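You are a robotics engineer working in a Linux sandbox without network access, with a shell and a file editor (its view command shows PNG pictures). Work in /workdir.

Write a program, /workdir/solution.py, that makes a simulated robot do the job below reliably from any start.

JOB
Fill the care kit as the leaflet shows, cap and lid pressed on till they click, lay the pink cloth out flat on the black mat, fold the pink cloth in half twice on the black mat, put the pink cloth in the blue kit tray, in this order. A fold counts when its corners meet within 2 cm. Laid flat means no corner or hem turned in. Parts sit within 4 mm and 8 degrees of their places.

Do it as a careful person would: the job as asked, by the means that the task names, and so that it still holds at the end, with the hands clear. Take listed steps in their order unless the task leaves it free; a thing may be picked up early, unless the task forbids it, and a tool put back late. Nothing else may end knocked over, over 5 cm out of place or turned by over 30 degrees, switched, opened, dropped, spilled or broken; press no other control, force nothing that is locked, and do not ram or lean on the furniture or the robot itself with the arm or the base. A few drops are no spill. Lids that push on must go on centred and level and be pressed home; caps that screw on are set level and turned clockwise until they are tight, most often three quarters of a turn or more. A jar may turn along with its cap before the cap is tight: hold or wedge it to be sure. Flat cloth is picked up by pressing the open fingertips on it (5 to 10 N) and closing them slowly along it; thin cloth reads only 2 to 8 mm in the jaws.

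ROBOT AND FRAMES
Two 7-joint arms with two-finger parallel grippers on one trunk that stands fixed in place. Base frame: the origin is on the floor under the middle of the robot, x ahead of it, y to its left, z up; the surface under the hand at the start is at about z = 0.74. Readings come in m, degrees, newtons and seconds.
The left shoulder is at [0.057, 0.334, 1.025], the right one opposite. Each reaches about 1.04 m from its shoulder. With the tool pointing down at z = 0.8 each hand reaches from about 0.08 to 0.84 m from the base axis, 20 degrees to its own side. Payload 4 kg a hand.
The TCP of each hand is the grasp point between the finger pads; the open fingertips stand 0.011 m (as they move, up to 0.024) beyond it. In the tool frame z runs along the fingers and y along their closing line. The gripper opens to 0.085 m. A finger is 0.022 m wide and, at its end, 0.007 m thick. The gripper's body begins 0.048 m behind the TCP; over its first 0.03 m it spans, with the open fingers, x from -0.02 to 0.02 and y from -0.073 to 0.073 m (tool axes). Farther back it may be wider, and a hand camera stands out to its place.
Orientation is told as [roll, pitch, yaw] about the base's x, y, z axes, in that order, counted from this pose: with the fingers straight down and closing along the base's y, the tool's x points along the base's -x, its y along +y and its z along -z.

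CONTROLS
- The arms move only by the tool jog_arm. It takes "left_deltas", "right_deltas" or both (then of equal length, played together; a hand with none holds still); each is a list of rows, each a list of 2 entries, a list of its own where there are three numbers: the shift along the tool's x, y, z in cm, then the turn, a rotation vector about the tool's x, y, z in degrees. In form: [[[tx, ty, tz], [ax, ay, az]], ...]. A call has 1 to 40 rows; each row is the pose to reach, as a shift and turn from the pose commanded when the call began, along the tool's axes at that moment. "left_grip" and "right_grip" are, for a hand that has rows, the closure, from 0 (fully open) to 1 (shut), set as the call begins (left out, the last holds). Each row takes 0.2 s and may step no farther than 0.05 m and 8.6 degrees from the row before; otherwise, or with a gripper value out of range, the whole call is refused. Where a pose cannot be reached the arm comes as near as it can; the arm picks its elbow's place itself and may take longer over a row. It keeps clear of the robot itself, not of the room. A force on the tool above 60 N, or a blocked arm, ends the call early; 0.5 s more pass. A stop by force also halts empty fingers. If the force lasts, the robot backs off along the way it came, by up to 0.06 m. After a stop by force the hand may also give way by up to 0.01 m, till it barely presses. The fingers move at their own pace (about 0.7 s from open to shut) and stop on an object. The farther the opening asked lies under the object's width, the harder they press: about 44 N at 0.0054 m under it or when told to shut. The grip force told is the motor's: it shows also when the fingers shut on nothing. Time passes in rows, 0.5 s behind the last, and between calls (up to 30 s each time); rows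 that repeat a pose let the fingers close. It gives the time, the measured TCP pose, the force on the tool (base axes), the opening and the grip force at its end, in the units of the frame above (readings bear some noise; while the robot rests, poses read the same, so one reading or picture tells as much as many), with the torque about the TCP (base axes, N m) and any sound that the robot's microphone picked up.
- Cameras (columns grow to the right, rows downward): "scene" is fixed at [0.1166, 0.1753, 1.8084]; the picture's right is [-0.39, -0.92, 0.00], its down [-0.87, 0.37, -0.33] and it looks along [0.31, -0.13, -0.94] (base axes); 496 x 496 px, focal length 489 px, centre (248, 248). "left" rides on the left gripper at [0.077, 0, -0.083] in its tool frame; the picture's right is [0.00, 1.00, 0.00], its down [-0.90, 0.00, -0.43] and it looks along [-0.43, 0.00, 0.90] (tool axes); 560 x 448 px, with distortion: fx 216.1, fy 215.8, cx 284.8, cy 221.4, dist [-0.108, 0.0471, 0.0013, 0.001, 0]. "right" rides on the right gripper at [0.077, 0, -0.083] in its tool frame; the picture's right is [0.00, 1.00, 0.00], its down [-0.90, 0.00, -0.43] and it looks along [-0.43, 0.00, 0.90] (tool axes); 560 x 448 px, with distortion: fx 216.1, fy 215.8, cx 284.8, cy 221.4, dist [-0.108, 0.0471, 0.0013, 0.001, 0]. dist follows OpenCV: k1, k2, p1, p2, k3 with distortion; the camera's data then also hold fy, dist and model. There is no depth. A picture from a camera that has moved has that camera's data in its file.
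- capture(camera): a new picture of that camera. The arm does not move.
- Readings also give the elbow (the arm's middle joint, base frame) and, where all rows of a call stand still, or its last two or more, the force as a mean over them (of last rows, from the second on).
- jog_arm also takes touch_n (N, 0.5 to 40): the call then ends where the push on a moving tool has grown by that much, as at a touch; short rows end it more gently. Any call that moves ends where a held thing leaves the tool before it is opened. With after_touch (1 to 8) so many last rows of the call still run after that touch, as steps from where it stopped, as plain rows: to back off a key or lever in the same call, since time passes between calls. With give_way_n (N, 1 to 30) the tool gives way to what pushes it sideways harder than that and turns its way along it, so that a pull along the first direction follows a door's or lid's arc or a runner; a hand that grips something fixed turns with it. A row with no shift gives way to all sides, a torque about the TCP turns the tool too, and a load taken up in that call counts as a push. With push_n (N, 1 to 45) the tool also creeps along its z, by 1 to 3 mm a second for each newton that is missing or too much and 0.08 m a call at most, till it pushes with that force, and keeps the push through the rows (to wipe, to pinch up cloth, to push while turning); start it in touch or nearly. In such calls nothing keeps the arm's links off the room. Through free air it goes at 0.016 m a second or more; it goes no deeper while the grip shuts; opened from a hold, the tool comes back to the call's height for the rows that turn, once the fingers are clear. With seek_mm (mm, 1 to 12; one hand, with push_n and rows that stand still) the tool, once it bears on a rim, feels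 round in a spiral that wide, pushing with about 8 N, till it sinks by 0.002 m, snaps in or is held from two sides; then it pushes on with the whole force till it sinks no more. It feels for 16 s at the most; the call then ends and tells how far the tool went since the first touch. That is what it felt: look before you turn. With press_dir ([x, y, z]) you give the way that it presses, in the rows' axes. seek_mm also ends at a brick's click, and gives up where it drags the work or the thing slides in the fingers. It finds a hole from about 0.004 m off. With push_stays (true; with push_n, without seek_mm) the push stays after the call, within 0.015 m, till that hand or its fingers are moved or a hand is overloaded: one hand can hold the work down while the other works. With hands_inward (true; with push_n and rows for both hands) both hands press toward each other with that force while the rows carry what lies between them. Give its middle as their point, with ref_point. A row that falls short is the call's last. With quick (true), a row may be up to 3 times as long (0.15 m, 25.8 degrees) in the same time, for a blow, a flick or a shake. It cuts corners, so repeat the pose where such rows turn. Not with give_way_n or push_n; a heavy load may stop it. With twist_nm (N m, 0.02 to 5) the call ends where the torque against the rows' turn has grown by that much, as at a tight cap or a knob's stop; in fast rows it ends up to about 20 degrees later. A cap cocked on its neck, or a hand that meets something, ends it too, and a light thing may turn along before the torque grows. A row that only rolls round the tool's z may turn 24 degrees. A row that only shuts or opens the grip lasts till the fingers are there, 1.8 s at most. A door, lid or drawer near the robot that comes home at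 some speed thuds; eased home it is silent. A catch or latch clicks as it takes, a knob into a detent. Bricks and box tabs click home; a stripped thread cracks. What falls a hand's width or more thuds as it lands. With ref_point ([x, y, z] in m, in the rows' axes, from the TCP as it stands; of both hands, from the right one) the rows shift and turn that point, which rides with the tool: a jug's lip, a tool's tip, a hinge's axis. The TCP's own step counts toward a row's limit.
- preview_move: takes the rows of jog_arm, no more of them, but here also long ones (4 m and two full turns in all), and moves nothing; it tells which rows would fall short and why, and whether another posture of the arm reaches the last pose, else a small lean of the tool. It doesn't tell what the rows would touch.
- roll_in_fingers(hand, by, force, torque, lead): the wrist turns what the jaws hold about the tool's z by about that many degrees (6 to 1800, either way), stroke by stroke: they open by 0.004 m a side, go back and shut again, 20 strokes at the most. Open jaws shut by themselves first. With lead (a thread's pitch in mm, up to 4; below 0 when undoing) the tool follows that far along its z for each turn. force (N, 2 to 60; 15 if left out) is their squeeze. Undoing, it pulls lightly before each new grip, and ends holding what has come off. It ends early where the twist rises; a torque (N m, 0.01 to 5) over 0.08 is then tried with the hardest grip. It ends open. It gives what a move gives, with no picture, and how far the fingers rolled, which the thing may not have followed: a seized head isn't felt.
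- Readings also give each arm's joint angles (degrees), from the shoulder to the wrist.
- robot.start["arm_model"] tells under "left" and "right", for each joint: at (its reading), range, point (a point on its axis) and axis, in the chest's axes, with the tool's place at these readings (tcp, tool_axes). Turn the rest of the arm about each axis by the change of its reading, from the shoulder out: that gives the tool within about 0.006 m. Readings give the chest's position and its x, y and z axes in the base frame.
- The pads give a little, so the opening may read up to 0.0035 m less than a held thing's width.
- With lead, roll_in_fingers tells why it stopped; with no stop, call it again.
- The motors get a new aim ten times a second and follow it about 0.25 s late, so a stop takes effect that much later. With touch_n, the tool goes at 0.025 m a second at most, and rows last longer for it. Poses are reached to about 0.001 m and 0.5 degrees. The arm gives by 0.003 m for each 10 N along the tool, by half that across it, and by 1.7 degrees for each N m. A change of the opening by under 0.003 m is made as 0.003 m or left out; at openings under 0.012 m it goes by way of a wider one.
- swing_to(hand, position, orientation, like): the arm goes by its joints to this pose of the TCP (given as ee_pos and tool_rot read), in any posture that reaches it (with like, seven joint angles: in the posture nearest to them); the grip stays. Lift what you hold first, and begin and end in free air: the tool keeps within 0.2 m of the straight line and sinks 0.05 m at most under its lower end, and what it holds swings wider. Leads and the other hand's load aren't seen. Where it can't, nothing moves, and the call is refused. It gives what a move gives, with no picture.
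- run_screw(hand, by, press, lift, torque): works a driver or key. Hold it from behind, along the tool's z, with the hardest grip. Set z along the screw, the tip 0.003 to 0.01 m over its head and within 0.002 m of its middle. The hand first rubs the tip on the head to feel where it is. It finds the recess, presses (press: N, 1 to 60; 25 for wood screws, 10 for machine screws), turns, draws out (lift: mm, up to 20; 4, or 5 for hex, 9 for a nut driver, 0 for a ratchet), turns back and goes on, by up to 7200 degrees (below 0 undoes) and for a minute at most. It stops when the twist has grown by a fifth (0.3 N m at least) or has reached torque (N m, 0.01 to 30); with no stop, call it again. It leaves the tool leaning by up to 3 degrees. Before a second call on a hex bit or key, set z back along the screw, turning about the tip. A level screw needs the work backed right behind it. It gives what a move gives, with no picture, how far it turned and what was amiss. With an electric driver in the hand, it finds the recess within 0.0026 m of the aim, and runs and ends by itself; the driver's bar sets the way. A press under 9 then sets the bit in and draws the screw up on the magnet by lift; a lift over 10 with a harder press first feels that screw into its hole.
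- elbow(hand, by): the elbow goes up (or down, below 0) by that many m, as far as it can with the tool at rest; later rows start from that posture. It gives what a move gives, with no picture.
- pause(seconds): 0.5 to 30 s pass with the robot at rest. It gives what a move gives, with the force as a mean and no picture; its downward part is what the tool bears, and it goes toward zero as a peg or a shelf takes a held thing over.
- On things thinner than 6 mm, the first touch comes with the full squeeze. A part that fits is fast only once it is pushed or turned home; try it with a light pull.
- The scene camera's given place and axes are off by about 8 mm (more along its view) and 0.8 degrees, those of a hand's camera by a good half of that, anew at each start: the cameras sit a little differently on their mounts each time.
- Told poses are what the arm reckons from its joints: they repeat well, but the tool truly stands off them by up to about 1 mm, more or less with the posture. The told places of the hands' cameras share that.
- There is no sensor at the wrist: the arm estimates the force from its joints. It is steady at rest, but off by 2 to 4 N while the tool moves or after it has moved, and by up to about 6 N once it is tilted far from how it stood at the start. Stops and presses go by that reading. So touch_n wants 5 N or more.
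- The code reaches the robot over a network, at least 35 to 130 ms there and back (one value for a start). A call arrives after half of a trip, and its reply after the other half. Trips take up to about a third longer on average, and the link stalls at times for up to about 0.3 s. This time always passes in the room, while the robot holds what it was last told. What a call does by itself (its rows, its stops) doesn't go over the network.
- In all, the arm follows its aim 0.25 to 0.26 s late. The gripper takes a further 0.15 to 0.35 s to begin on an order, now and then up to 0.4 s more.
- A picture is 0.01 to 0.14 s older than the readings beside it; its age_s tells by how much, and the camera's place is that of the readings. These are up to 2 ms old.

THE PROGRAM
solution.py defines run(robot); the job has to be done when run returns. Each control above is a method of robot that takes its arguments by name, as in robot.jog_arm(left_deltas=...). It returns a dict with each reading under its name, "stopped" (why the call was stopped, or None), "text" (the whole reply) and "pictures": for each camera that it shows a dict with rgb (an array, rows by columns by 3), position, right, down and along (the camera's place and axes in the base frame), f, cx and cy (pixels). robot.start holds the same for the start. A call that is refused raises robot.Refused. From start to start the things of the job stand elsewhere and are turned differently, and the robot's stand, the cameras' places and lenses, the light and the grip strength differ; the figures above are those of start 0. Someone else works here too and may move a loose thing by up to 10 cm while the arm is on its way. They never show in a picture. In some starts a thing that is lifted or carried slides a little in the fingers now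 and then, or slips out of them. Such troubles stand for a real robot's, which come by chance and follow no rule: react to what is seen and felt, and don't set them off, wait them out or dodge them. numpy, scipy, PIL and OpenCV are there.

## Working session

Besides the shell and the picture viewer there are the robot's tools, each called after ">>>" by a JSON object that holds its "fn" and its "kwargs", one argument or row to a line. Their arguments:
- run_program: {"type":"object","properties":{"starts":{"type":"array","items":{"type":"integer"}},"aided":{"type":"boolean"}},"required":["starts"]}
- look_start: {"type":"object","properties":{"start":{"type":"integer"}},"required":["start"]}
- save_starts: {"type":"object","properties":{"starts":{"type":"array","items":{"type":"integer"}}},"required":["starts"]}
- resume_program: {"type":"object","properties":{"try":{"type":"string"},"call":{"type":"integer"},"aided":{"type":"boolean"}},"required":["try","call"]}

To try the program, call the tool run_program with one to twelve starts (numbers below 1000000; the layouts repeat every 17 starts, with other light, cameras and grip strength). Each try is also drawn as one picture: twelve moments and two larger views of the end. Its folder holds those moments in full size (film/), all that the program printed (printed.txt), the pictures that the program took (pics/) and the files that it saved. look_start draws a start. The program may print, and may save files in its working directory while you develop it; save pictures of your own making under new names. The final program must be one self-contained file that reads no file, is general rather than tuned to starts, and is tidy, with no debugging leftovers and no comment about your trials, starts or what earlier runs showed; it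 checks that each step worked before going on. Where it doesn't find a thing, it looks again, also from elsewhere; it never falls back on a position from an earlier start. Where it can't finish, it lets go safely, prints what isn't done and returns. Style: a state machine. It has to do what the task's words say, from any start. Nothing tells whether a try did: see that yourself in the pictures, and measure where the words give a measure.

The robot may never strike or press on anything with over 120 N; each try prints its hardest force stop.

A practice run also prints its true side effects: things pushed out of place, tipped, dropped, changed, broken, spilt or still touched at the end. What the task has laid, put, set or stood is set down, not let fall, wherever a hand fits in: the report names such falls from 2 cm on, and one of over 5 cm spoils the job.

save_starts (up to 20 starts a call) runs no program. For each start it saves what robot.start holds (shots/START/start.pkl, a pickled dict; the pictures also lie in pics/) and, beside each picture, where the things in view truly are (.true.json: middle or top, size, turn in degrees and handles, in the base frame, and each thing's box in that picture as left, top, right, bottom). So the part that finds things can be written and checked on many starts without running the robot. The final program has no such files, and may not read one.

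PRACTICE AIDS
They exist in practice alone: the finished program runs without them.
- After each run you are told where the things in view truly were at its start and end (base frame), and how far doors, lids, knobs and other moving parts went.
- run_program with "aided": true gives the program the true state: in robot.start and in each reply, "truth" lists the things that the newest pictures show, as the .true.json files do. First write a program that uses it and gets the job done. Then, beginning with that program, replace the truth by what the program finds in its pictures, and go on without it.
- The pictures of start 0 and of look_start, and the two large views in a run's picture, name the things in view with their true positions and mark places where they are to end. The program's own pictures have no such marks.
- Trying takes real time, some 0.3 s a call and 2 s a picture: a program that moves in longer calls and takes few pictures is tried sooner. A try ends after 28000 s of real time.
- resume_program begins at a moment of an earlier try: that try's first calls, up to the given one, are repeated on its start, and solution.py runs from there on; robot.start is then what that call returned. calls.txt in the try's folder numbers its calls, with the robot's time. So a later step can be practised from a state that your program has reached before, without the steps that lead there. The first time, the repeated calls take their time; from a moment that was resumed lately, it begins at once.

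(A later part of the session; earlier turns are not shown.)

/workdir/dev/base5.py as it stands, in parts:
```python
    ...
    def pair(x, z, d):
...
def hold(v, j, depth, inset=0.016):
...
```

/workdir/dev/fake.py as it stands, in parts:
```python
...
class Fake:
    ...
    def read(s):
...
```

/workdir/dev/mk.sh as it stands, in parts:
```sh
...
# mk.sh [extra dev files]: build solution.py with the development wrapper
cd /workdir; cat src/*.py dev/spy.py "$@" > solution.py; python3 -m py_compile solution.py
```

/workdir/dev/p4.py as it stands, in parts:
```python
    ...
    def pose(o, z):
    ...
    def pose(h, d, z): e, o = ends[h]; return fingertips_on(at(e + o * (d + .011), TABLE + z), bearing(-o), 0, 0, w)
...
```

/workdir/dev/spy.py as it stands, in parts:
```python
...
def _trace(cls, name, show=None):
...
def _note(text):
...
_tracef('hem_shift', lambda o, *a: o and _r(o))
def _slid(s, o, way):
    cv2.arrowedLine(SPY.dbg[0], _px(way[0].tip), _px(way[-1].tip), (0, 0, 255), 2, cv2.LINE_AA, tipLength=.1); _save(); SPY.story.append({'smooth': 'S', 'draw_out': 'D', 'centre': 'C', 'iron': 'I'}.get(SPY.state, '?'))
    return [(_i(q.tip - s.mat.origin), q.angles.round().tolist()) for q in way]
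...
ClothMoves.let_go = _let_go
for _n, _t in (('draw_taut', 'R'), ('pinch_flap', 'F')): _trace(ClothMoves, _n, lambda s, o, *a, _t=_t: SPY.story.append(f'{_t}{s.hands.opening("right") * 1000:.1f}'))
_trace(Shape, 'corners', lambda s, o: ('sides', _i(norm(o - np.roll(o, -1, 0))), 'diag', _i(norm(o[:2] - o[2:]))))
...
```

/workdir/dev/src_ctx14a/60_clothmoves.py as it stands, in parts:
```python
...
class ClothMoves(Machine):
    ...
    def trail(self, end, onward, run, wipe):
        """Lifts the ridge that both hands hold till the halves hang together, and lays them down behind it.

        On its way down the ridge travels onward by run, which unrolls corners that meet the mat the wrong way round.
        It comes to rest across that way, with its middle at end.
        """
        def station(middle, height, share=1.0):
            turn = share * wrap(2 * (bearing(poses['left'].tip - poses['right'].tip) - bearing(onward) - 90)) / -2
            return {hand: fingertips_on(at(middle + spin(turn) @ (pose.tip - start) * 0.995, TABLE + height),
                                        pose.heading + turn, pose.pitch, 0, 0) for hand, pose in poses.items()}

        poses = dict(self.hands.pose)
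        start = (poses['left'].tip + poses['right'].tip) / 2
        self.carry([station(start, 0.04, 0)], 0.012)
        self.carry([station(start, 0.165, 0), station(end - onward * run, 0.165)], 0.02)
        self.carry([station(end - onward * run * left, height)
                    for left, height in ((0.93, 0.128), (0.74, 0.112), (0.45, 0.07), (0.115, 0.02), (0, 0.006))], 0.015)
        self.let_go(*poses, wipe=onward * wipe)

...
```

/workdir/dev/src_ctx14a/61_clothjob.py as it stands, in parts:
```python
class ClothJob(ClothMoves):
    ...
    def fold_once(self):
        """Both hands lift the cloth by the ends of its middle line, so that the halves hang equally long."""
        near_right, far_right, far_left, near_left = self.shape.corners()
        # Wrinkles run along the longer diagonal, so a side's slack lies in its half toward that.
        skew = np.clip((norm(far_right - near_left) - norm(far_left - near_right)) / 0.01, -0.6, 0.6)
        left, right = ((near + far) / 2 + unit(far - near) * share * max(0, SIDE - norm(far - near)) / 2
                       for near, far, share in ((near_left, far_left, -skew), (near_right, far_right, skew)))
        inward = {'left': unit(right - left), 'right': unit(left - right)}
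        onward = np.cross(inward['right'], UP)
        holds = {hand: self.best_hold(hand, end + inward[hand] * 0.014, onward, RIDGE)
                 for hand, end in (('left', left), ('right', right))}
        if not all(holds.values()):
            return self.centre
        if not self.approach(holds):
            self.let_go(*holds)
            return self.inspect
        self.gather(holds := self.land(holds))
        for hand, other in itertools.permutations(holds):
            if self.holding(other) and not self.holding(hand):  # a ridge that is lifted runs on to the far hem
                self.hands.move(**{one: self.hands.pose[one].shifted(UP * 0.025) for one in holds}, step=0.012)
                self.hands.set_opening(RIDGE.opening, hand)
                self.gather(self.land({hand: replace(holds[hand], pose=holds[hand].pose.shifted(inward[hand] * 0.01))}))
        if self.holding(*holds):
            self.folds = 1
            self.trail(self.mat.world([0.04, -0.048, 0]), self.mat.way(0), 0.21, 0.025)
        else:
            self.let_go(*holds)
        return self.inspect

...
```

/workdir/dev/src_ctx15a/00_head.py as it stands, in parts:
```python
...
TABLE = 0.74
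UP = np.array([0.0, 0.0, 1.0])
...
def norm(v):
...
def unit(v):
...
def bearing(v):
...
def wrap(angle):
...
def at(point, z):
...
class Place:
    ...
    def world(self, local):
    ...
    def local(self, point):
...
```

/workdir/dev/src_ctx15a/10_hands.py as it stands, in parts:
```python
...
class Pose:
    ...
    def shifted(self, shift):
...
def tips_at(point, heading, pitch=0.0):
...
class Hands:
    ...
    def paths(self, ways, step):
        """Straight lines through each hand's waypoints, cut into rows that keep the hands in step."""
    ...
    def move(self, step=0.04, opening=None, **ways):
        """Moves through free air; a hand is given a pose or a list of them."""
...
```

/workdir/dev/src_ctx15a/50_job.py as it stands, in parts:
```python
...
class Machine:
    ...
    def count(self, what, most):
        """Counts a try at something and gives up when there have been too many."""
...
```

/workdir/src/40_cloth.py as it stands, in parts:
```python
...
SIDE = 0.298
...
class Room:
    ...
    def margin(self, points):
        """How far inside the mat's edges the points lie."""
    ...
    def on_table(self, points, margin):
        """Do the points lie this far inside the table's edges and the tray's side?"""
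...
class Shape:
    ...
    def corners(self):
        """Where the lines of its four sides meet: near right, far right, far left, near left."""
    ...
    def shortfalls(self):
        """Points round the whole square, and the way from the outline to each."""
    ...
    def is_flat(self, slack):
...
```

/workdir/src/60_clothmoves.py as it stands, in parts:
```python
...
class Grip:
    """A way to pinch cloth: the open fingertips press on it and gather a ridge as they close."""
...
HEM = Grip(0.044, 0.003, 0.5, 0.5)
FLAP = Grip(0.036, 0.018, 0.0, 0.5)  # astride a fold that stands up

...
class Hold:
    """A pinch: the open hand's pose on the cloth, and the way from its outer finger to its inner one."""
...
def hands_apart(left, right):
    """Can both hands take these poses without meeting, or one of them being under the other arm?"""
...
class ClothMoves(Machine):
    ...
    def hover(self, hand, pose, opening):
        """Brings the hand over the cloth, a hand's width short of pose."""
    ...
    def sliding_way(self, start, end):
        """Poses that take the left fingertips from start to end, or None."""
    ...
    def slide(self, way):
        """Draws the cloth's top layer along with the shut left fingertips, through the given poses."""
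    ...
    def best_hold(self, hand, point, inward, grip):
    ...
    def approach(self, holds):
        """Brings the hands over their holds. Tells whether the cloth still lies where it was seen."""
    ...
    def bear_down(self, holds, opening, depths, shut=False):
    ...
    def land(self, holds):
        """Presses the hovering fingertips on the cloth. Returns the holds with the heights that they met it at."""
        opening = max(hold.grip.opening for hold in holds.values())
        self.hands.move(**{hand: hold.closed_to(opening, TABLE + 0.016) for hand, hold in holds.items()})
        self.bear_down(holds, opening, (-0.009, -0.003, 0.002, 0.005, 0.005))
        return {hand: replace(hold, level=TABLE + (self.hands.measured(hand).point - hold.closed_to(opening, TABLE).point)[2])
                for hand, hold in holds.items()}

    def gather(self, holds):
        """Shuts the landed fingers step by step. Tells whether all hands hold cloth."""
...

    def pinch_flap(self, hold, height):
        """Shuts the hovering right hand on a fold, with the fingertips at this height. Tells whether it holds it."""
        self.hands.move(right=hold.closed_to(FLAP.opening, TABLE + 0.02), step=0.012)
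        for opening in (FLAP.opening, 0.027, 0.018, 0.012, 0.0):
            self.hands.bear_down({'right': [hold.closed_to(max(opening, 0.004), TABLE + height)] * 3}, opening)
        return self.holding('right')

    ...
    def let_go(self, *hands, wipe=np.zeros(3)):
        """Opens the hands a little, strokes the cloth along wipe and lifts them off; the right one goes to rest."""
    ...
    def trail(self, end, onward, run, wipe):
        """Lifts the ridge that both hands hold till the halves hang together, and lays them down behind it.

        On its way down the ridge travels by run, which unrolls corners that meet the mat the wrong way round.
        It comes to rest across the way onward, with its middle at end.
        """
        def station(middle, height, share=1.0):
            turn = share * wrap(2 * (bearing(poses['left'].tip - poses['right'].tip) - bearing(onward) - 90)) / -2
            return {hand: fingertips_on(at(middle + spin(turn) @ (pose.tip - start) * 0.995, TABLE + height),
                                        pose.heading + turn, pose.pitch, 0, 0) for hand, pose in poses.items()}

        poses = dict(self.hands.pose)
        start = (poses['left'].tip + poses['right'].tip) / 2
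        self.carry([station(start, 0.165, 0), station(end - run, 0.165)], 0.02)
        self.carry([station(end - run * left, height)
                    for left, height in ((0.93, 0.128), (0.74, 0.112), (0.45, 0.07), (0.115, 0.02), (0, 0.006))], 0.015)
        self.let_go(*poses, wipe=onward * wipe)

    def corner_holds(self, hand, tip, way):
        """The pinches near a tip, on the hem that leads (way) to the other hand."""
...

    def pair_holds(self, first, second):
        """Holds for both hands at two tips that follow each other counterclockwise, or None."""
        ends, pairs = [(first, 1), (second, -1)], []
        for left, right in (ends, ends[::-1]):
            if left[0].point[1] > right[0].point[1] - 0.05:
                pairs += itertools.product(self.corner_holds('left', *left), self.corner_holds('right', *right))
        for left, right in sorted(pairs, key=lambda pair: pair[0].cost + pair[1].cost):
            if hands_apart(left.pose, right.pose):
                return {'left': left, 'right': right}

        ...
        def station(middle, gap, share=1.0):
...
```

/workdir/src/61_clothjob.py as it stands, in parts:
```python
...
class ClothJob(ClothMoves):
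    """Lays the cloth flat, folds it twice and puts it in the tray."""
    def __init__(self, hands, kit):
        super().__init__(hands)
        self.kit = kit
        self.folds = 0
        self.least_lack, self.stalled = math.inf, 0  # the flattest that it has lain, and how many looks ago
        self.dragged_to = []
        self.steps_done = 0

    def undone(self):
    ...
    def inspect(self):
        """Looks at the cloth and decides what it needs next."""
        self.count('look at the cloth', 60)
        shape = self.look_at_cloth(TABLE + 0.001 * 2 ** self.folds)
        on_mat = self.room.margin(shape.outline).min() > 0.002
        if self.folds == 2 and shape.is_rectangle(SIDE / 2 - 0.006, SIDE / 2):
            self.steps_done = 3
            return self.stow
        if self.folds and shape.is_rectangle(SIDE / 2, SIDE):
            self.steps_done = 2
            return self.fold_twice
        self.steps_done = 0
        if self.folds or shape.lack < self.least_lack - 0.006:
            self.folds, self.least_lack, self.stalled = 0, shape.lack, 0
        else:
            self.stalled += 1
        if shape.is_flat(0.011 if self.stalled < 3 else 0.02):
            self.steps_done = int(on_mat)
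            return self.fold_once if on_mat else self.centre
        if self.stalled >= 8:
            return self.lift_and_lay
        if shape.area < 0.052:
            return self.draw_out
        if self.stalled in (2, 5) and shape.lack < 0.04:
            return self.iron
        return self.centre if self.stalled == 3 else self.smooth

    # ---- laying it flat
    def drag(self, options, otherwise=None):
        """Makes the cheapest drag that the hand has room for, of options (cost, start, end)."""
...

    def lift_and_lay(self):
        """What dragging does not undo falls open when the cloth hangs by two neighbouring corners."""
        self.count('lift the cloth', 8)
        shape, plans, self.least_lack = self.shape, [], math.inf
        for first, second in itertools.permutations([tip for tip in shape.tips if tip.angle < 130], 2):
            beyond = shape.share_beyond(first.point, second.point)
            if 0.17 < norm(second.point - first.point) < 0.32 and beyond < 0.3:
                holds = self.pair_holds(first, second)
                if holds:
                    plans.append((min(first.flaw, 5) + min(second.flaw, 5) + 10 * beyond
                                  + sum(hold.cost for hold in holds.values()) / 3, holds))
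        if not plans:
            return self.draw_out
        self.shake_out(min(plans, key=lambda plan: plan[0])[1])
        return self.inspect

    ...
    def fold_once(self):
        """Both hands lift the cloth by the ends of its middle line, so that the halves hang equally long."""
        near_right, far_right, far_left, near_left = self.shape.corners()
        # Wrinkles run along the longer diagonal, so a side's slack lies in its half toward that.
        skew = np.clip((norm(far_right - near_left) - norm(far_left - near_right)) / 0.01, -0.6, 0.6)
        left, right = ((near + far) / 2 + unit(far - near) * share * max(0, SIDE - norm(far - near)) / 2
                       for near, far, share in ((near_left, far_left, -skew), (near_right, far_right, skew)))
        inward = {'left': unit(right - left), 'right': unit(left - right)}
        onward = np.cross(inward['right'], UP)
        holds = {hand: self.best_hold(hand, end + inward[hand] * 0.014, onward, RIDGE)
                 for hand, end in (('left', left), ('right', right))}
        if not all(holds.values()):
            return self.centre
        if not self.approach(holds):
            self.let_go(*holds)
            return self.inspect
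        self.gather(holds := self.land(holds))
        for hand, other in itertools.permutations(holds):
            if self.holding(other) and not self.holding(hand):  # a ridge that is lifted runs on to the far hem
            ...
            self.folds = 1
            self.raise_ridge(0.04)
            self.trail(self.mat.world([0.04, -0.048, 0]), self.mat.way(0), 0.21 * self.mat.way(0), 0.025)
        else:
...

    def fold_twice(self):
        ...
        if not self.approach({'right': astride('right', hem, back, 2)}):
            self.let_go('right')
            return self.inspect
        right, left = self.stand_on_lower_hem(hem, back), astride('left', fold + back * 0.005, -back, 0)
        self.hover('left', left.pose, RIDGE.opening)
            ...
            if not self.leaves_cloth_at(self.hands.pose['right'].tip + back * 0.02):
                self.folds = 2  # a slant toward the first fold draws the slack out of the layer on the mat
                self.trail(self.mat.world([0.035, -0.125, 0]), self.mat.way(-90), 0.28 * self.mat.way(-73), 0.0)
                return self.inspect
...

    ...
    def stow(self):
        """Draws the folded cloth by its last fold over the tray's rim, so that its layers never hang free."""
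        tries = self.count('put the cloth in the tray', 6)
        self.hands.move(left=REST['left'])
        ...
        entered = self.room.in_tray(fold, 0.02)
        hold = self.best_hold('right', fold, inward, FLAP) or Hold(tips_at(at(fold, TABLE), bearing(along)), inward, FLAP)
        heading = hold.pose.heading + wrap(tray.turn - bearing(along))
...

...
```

```bash
cd /workdir; python3 - <<'E'
import re
def sub(p,a,b):
    s=open(p).read(); assert s.count(a)==1,(p,a,s.count(a)); open(p,'w').write(s.replace(a,b))
def fn(p,name):
    t=open(p).read(); i=t.index('    def '+name+'('); j=re.search(r'\n\n    (def |# ----)',t[i:]).start(); return t[i:i+j]
J,M='src/61_clothjob.py','src/60_clothmoves.py'
sub(J,'''        if shape.is_flat(0.011 if self.stalled < 3 else 0.02):
            self.steps_done = int(on_mat)
            return self.fold_once if on_mat else self.centre
        if self.stalled >= 8:
            return self.lift_and_lay
        if shape.area < 0.052:
            return self.draw_out
        if self.stalled in (2, 5) and shape.lack < 0.04:
            return self.iron
        return self.centre if self.stalled == 3 else self.smooth
''','''        if shape.is_flat(0.011 if self.tries.get('turn the cloth over', 0) < 2 or self.stalled < 3 else 0.02):
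            self.steps_done = int(on_mat)
            return self.square_up if on_mat else self.centre
        if self.stalled >= 7:
            return self.turn_over
        if shape.area < 0.052:
            return self.draw_out
        if self.stalled in (2, 5) and shape.lack < 0.05:
            return self.iron
        return self.centre if self.stalled in (3, 6) else self.smooth
''')
sub(J,fn(J,'drag'),'''    def drag(self, options, otherwise=None, run_up=0.0):
        """Makes the cheapest drag that the hand has room for, of options (cost, start, end)."""
        def cost(option):
            return option[0] + 3 * sum(norm(option[1] - end) < 0.03 for end in self.dragged_to[-3:])

        for _, start, end in sorted(options, key=cost):
            way = self.sliding_way(start, end)
            if way:
                self.dragged_to.append(end)
                self.slide(way, run_up * unit(end - start))
                return self.inspect
        return otherwise or self.turn_over''')
sub(J,fn(J,'iron'),'''    def brush_out(self, point, lack, otherwise):
        """Brushes what may be curled up toward its place, point, presses it down there and draws the cloth taut."""
        whole = self.shape.whole
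        outward = unit(whole.world(np.trunc(whole.local(point) / (0.4 * SIDE))) - whole.origin)
        start = point - 0.018 * outward
        pulls = [length for length in (0.025, 0.015) if self.room.margin(point + length * outward) > 0.004] + [0.006]
        return self.drag([(-pull, start, start + pull * outward) for pull in pulls if self.room.on_table(start, 0.016)],
                         otherwise, 0.03 + 1.5 * lack)

    def iron(self):
        """What does not roll out may be creased upward."""
        point, gap = max(zip(*self.shape.shortfalls()), key=lambda pair: norm(pair[1]))
        return self.brush_out(point, norm(gap), self.centre)

    def square_up(self):
        """The near right corner ends up outermost, where it needs the most cloth: its diagonal must not be slack."""
        near_right, far_right, far_left, near_left = self.shape.corners()
        if norm(near_right - far_left) > norm(far_right - near_left) + 0.003 or self.squared_at == len(self.dragged_to):
            return self.fold_once
        self.squared_at = len(self.dragged_to) + 1
        return self.brush_out(near_right, 0.0, self.fold_once)''')
sub(J,"        self.dragged_to = []\n","        self.dragged_to = []\n        self.squared_at = None  # after how many drags it was last squared up\n")
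sub(J,'''    def lift_and_lay(self):
        """What dragging does not undo falls open when the cloth hangs by two neighbouring corners."""
        self.count('lift the cloth', 8)''','''    def turn_over(self):
        """What dragging does not undo falls open when the cloth hangs by two neighbouring corners, or comes on top."""
        self.count('turn the cloth over', 8)''')
sub(M,fn(M,'pair_holds'),'''    def pair_holds(self, first, second):
        """Holds for the left hand at a tip and for the right at the next one counterclockwise, or None."""
        pairs = itertools.product(self.corner_holds('left', first, 1), self.corner_holds('right', second, -1))
        for left, right in sorted(pairs, key=lambda pair: pair[0].cost + pair[1].cost):
            if first.point[1] > second.point[1] - 0.05 and hands_apart(left.pose, right.pose):
                return {'left': left, 'right': right}''')
sub(M,fn(M,'slide'),'''    def slide(self, way, run_up):
        """Draws the cloth's top layer along with the shut left fingertips, through the given poses.
        They skim over it along run_up before they land."""
        first = way[0].shifted(-run_up)
        self.hover('left', first, 0.0)
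        self.hands.move(left=first.shifted(UP * 0.014), step=0.02)
        landing = [first.shifted(UP * 0.007), first.shifted(UP * 0.004), way[0].shifted(UP * 0.003)]
        self.hands.bear_down(self.hands.paths({'left': landing + [pose.shifted(-UP * 0.0012) for pose in way[:1] + way + way[-1:]]}, 0.01))
        self.hands.move(left=way[-1].shifted(UP * 0.04))''')
# lay-down without a slant
sub(J,"self.mat.way(0), 0.21 * self.mat.way(0), 0.025)","self.mat.way(0), 0.21, 0.025)")
sub(J,'''                self.folds = 2  # a slant toward the first fold draws the slack out of the layer on the mat
                self.trail(self.mat.world([0.035, -0.125, 0]), self.mat.way(-90), 0.28 * self.mat.way(-73), 0.0)''','''                self.folds = 2
                self.trail(self.mat.world([0.0, -0.125, 0]), self.mat.way(-90), 0.28, 0.0)''')
sub(M,"station(end - run, 0.165)","station(end - onward * run, 0.165)")
sub(M,"station(end - run * left, height)","station(end - onward * run * left, height)")
sub(M,'''On its way down the ridge travels by run, which unrolls corners that meet the mat the wrong way round.
        It comes to rest across the way onward, with its middle at end.''','''On its way down the ridge travels onward by run, which unrolls corners that meet the mat the wrong way round.
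        It comes to rest across that way, with its middle at end.''')
sub(J,"fold + back * 0.005, -back, 0)","fold + back * 0.005 + np.cross(UP, back) * 0.002, -back, 0)")
# stow: a pressed pinch
sub(M,fn(M,'pinch_flap')+'\n\n','')
sub(M,"FLAP = Grip(0.036, 0.018, 0.0, 0.5)  # astride a fold that stands up","FOLD = Grip(0.036, 0.014, 1.5, 0.5)  # turns a folded edge up against the inner finger, which pins the layers")
s=open(J).read()
a=s.index("        hold = self.best_hold('right', fold, inward, FLAP)"); b=s.index("            self.let_go('right')\n            return self.check_stowed")
s=s[:a]+'''        hold = self.best_hold('right', fold, inward, FOLD) or Hold(tips_at(at(fold, TABLE), bearing(along)), inward, FOLD)
        holds = {'right': replace(hold, level=TABLE + 0.001 + 0.003 * entered)}
        heading = hold.pose.heading + wrap(tray.turn - bearing(along))
        if not self.approach(holds) or not self.gather(self.land(holds)):
'''+s[b:]
s=s.replace("        tries = self.count('put the cloth in the tray', 6)","        self.count('put the cloth in the tray', 6)")
open(J,'w').write(s)
sub(M,"return {hand: replace(hold, level=TABLE + (self","return {hand: replace(hold, level=TABLE + (self")
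S='dev/spy.py'
sub(S,"def _slid(s, o, way):","def _slid(s, o, way, run_up):")
sub(S,"'iron': 'I'}","'iron': 'I', 'square_up': 'Q'}")
sub(S,"(('draw_taut', 'R'), ('pinch_flap', 'F'))","(('draw_taut', 'R'),)")
E
cat > dev/e38.py <<'E'
CAP = 520
_inspect0 = ClothJob.inspect
def _inspect(self):
    global CAP
    folds = self.folds
    if folds: CAP = 900
    state = _inspect0(self)
    if folds and not self.folds: _note('REJECTED'); return None
    return state
ClothJob.inspect = _inspect
_trace(ClothMoves, 'shake_out', lambda s, o, h: SPY.story.append('FLIP'))
E
dev/mk.sh dev/nokit.py dev/e38.py && python3 /tmp/t2.py 2>&1 | tail -5; sed -n '/def closed_to/,/^def astride/p' src/60_clothmoves.py; cat /tmp/t2.py
```

```text
ok
ok
    def closed_to(self, opening, z):
        """The pose for this opening, with the fingertips at height z."""
        pose, grip = self.pose, self.grip
        spot = pose.point + pose.axes[:, 2] * tip_length(grip.opening) + self.inward * (grip.opening - opening) * grip.follow
        roll = grip.roll * np.sign(self.inward @ towards(pose.heading + 90))
        return fingertips_on(at(spot, z), pose.heading, pose.pitch, roll, opening)


def astride(hand, point, inward, pitch, level=TABLE):
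exec(open('/workdir/dev/fake.py').read())

def hem_shift(*a): return 0.
KitJob.find_tray = lambda s: None
for shut in (.0035, .002):
  job = job_at(.582, .28, True); job.hands.robot.shut = shut
  job.shape = rect(job.mat.origin, SIDE, SIDE); job.smooth(); job.draw_out(); job.fold_once()
  job.shape = rect(job.mat.world([-.04, -.03, 0]), SIDE / 2, SIDE); job.fold_twice()
  job.shape = rect(job.mat.world([.01, -.05, 0]), SIDE / 2, SIDE / 2); job.stow(); print('ok')
```

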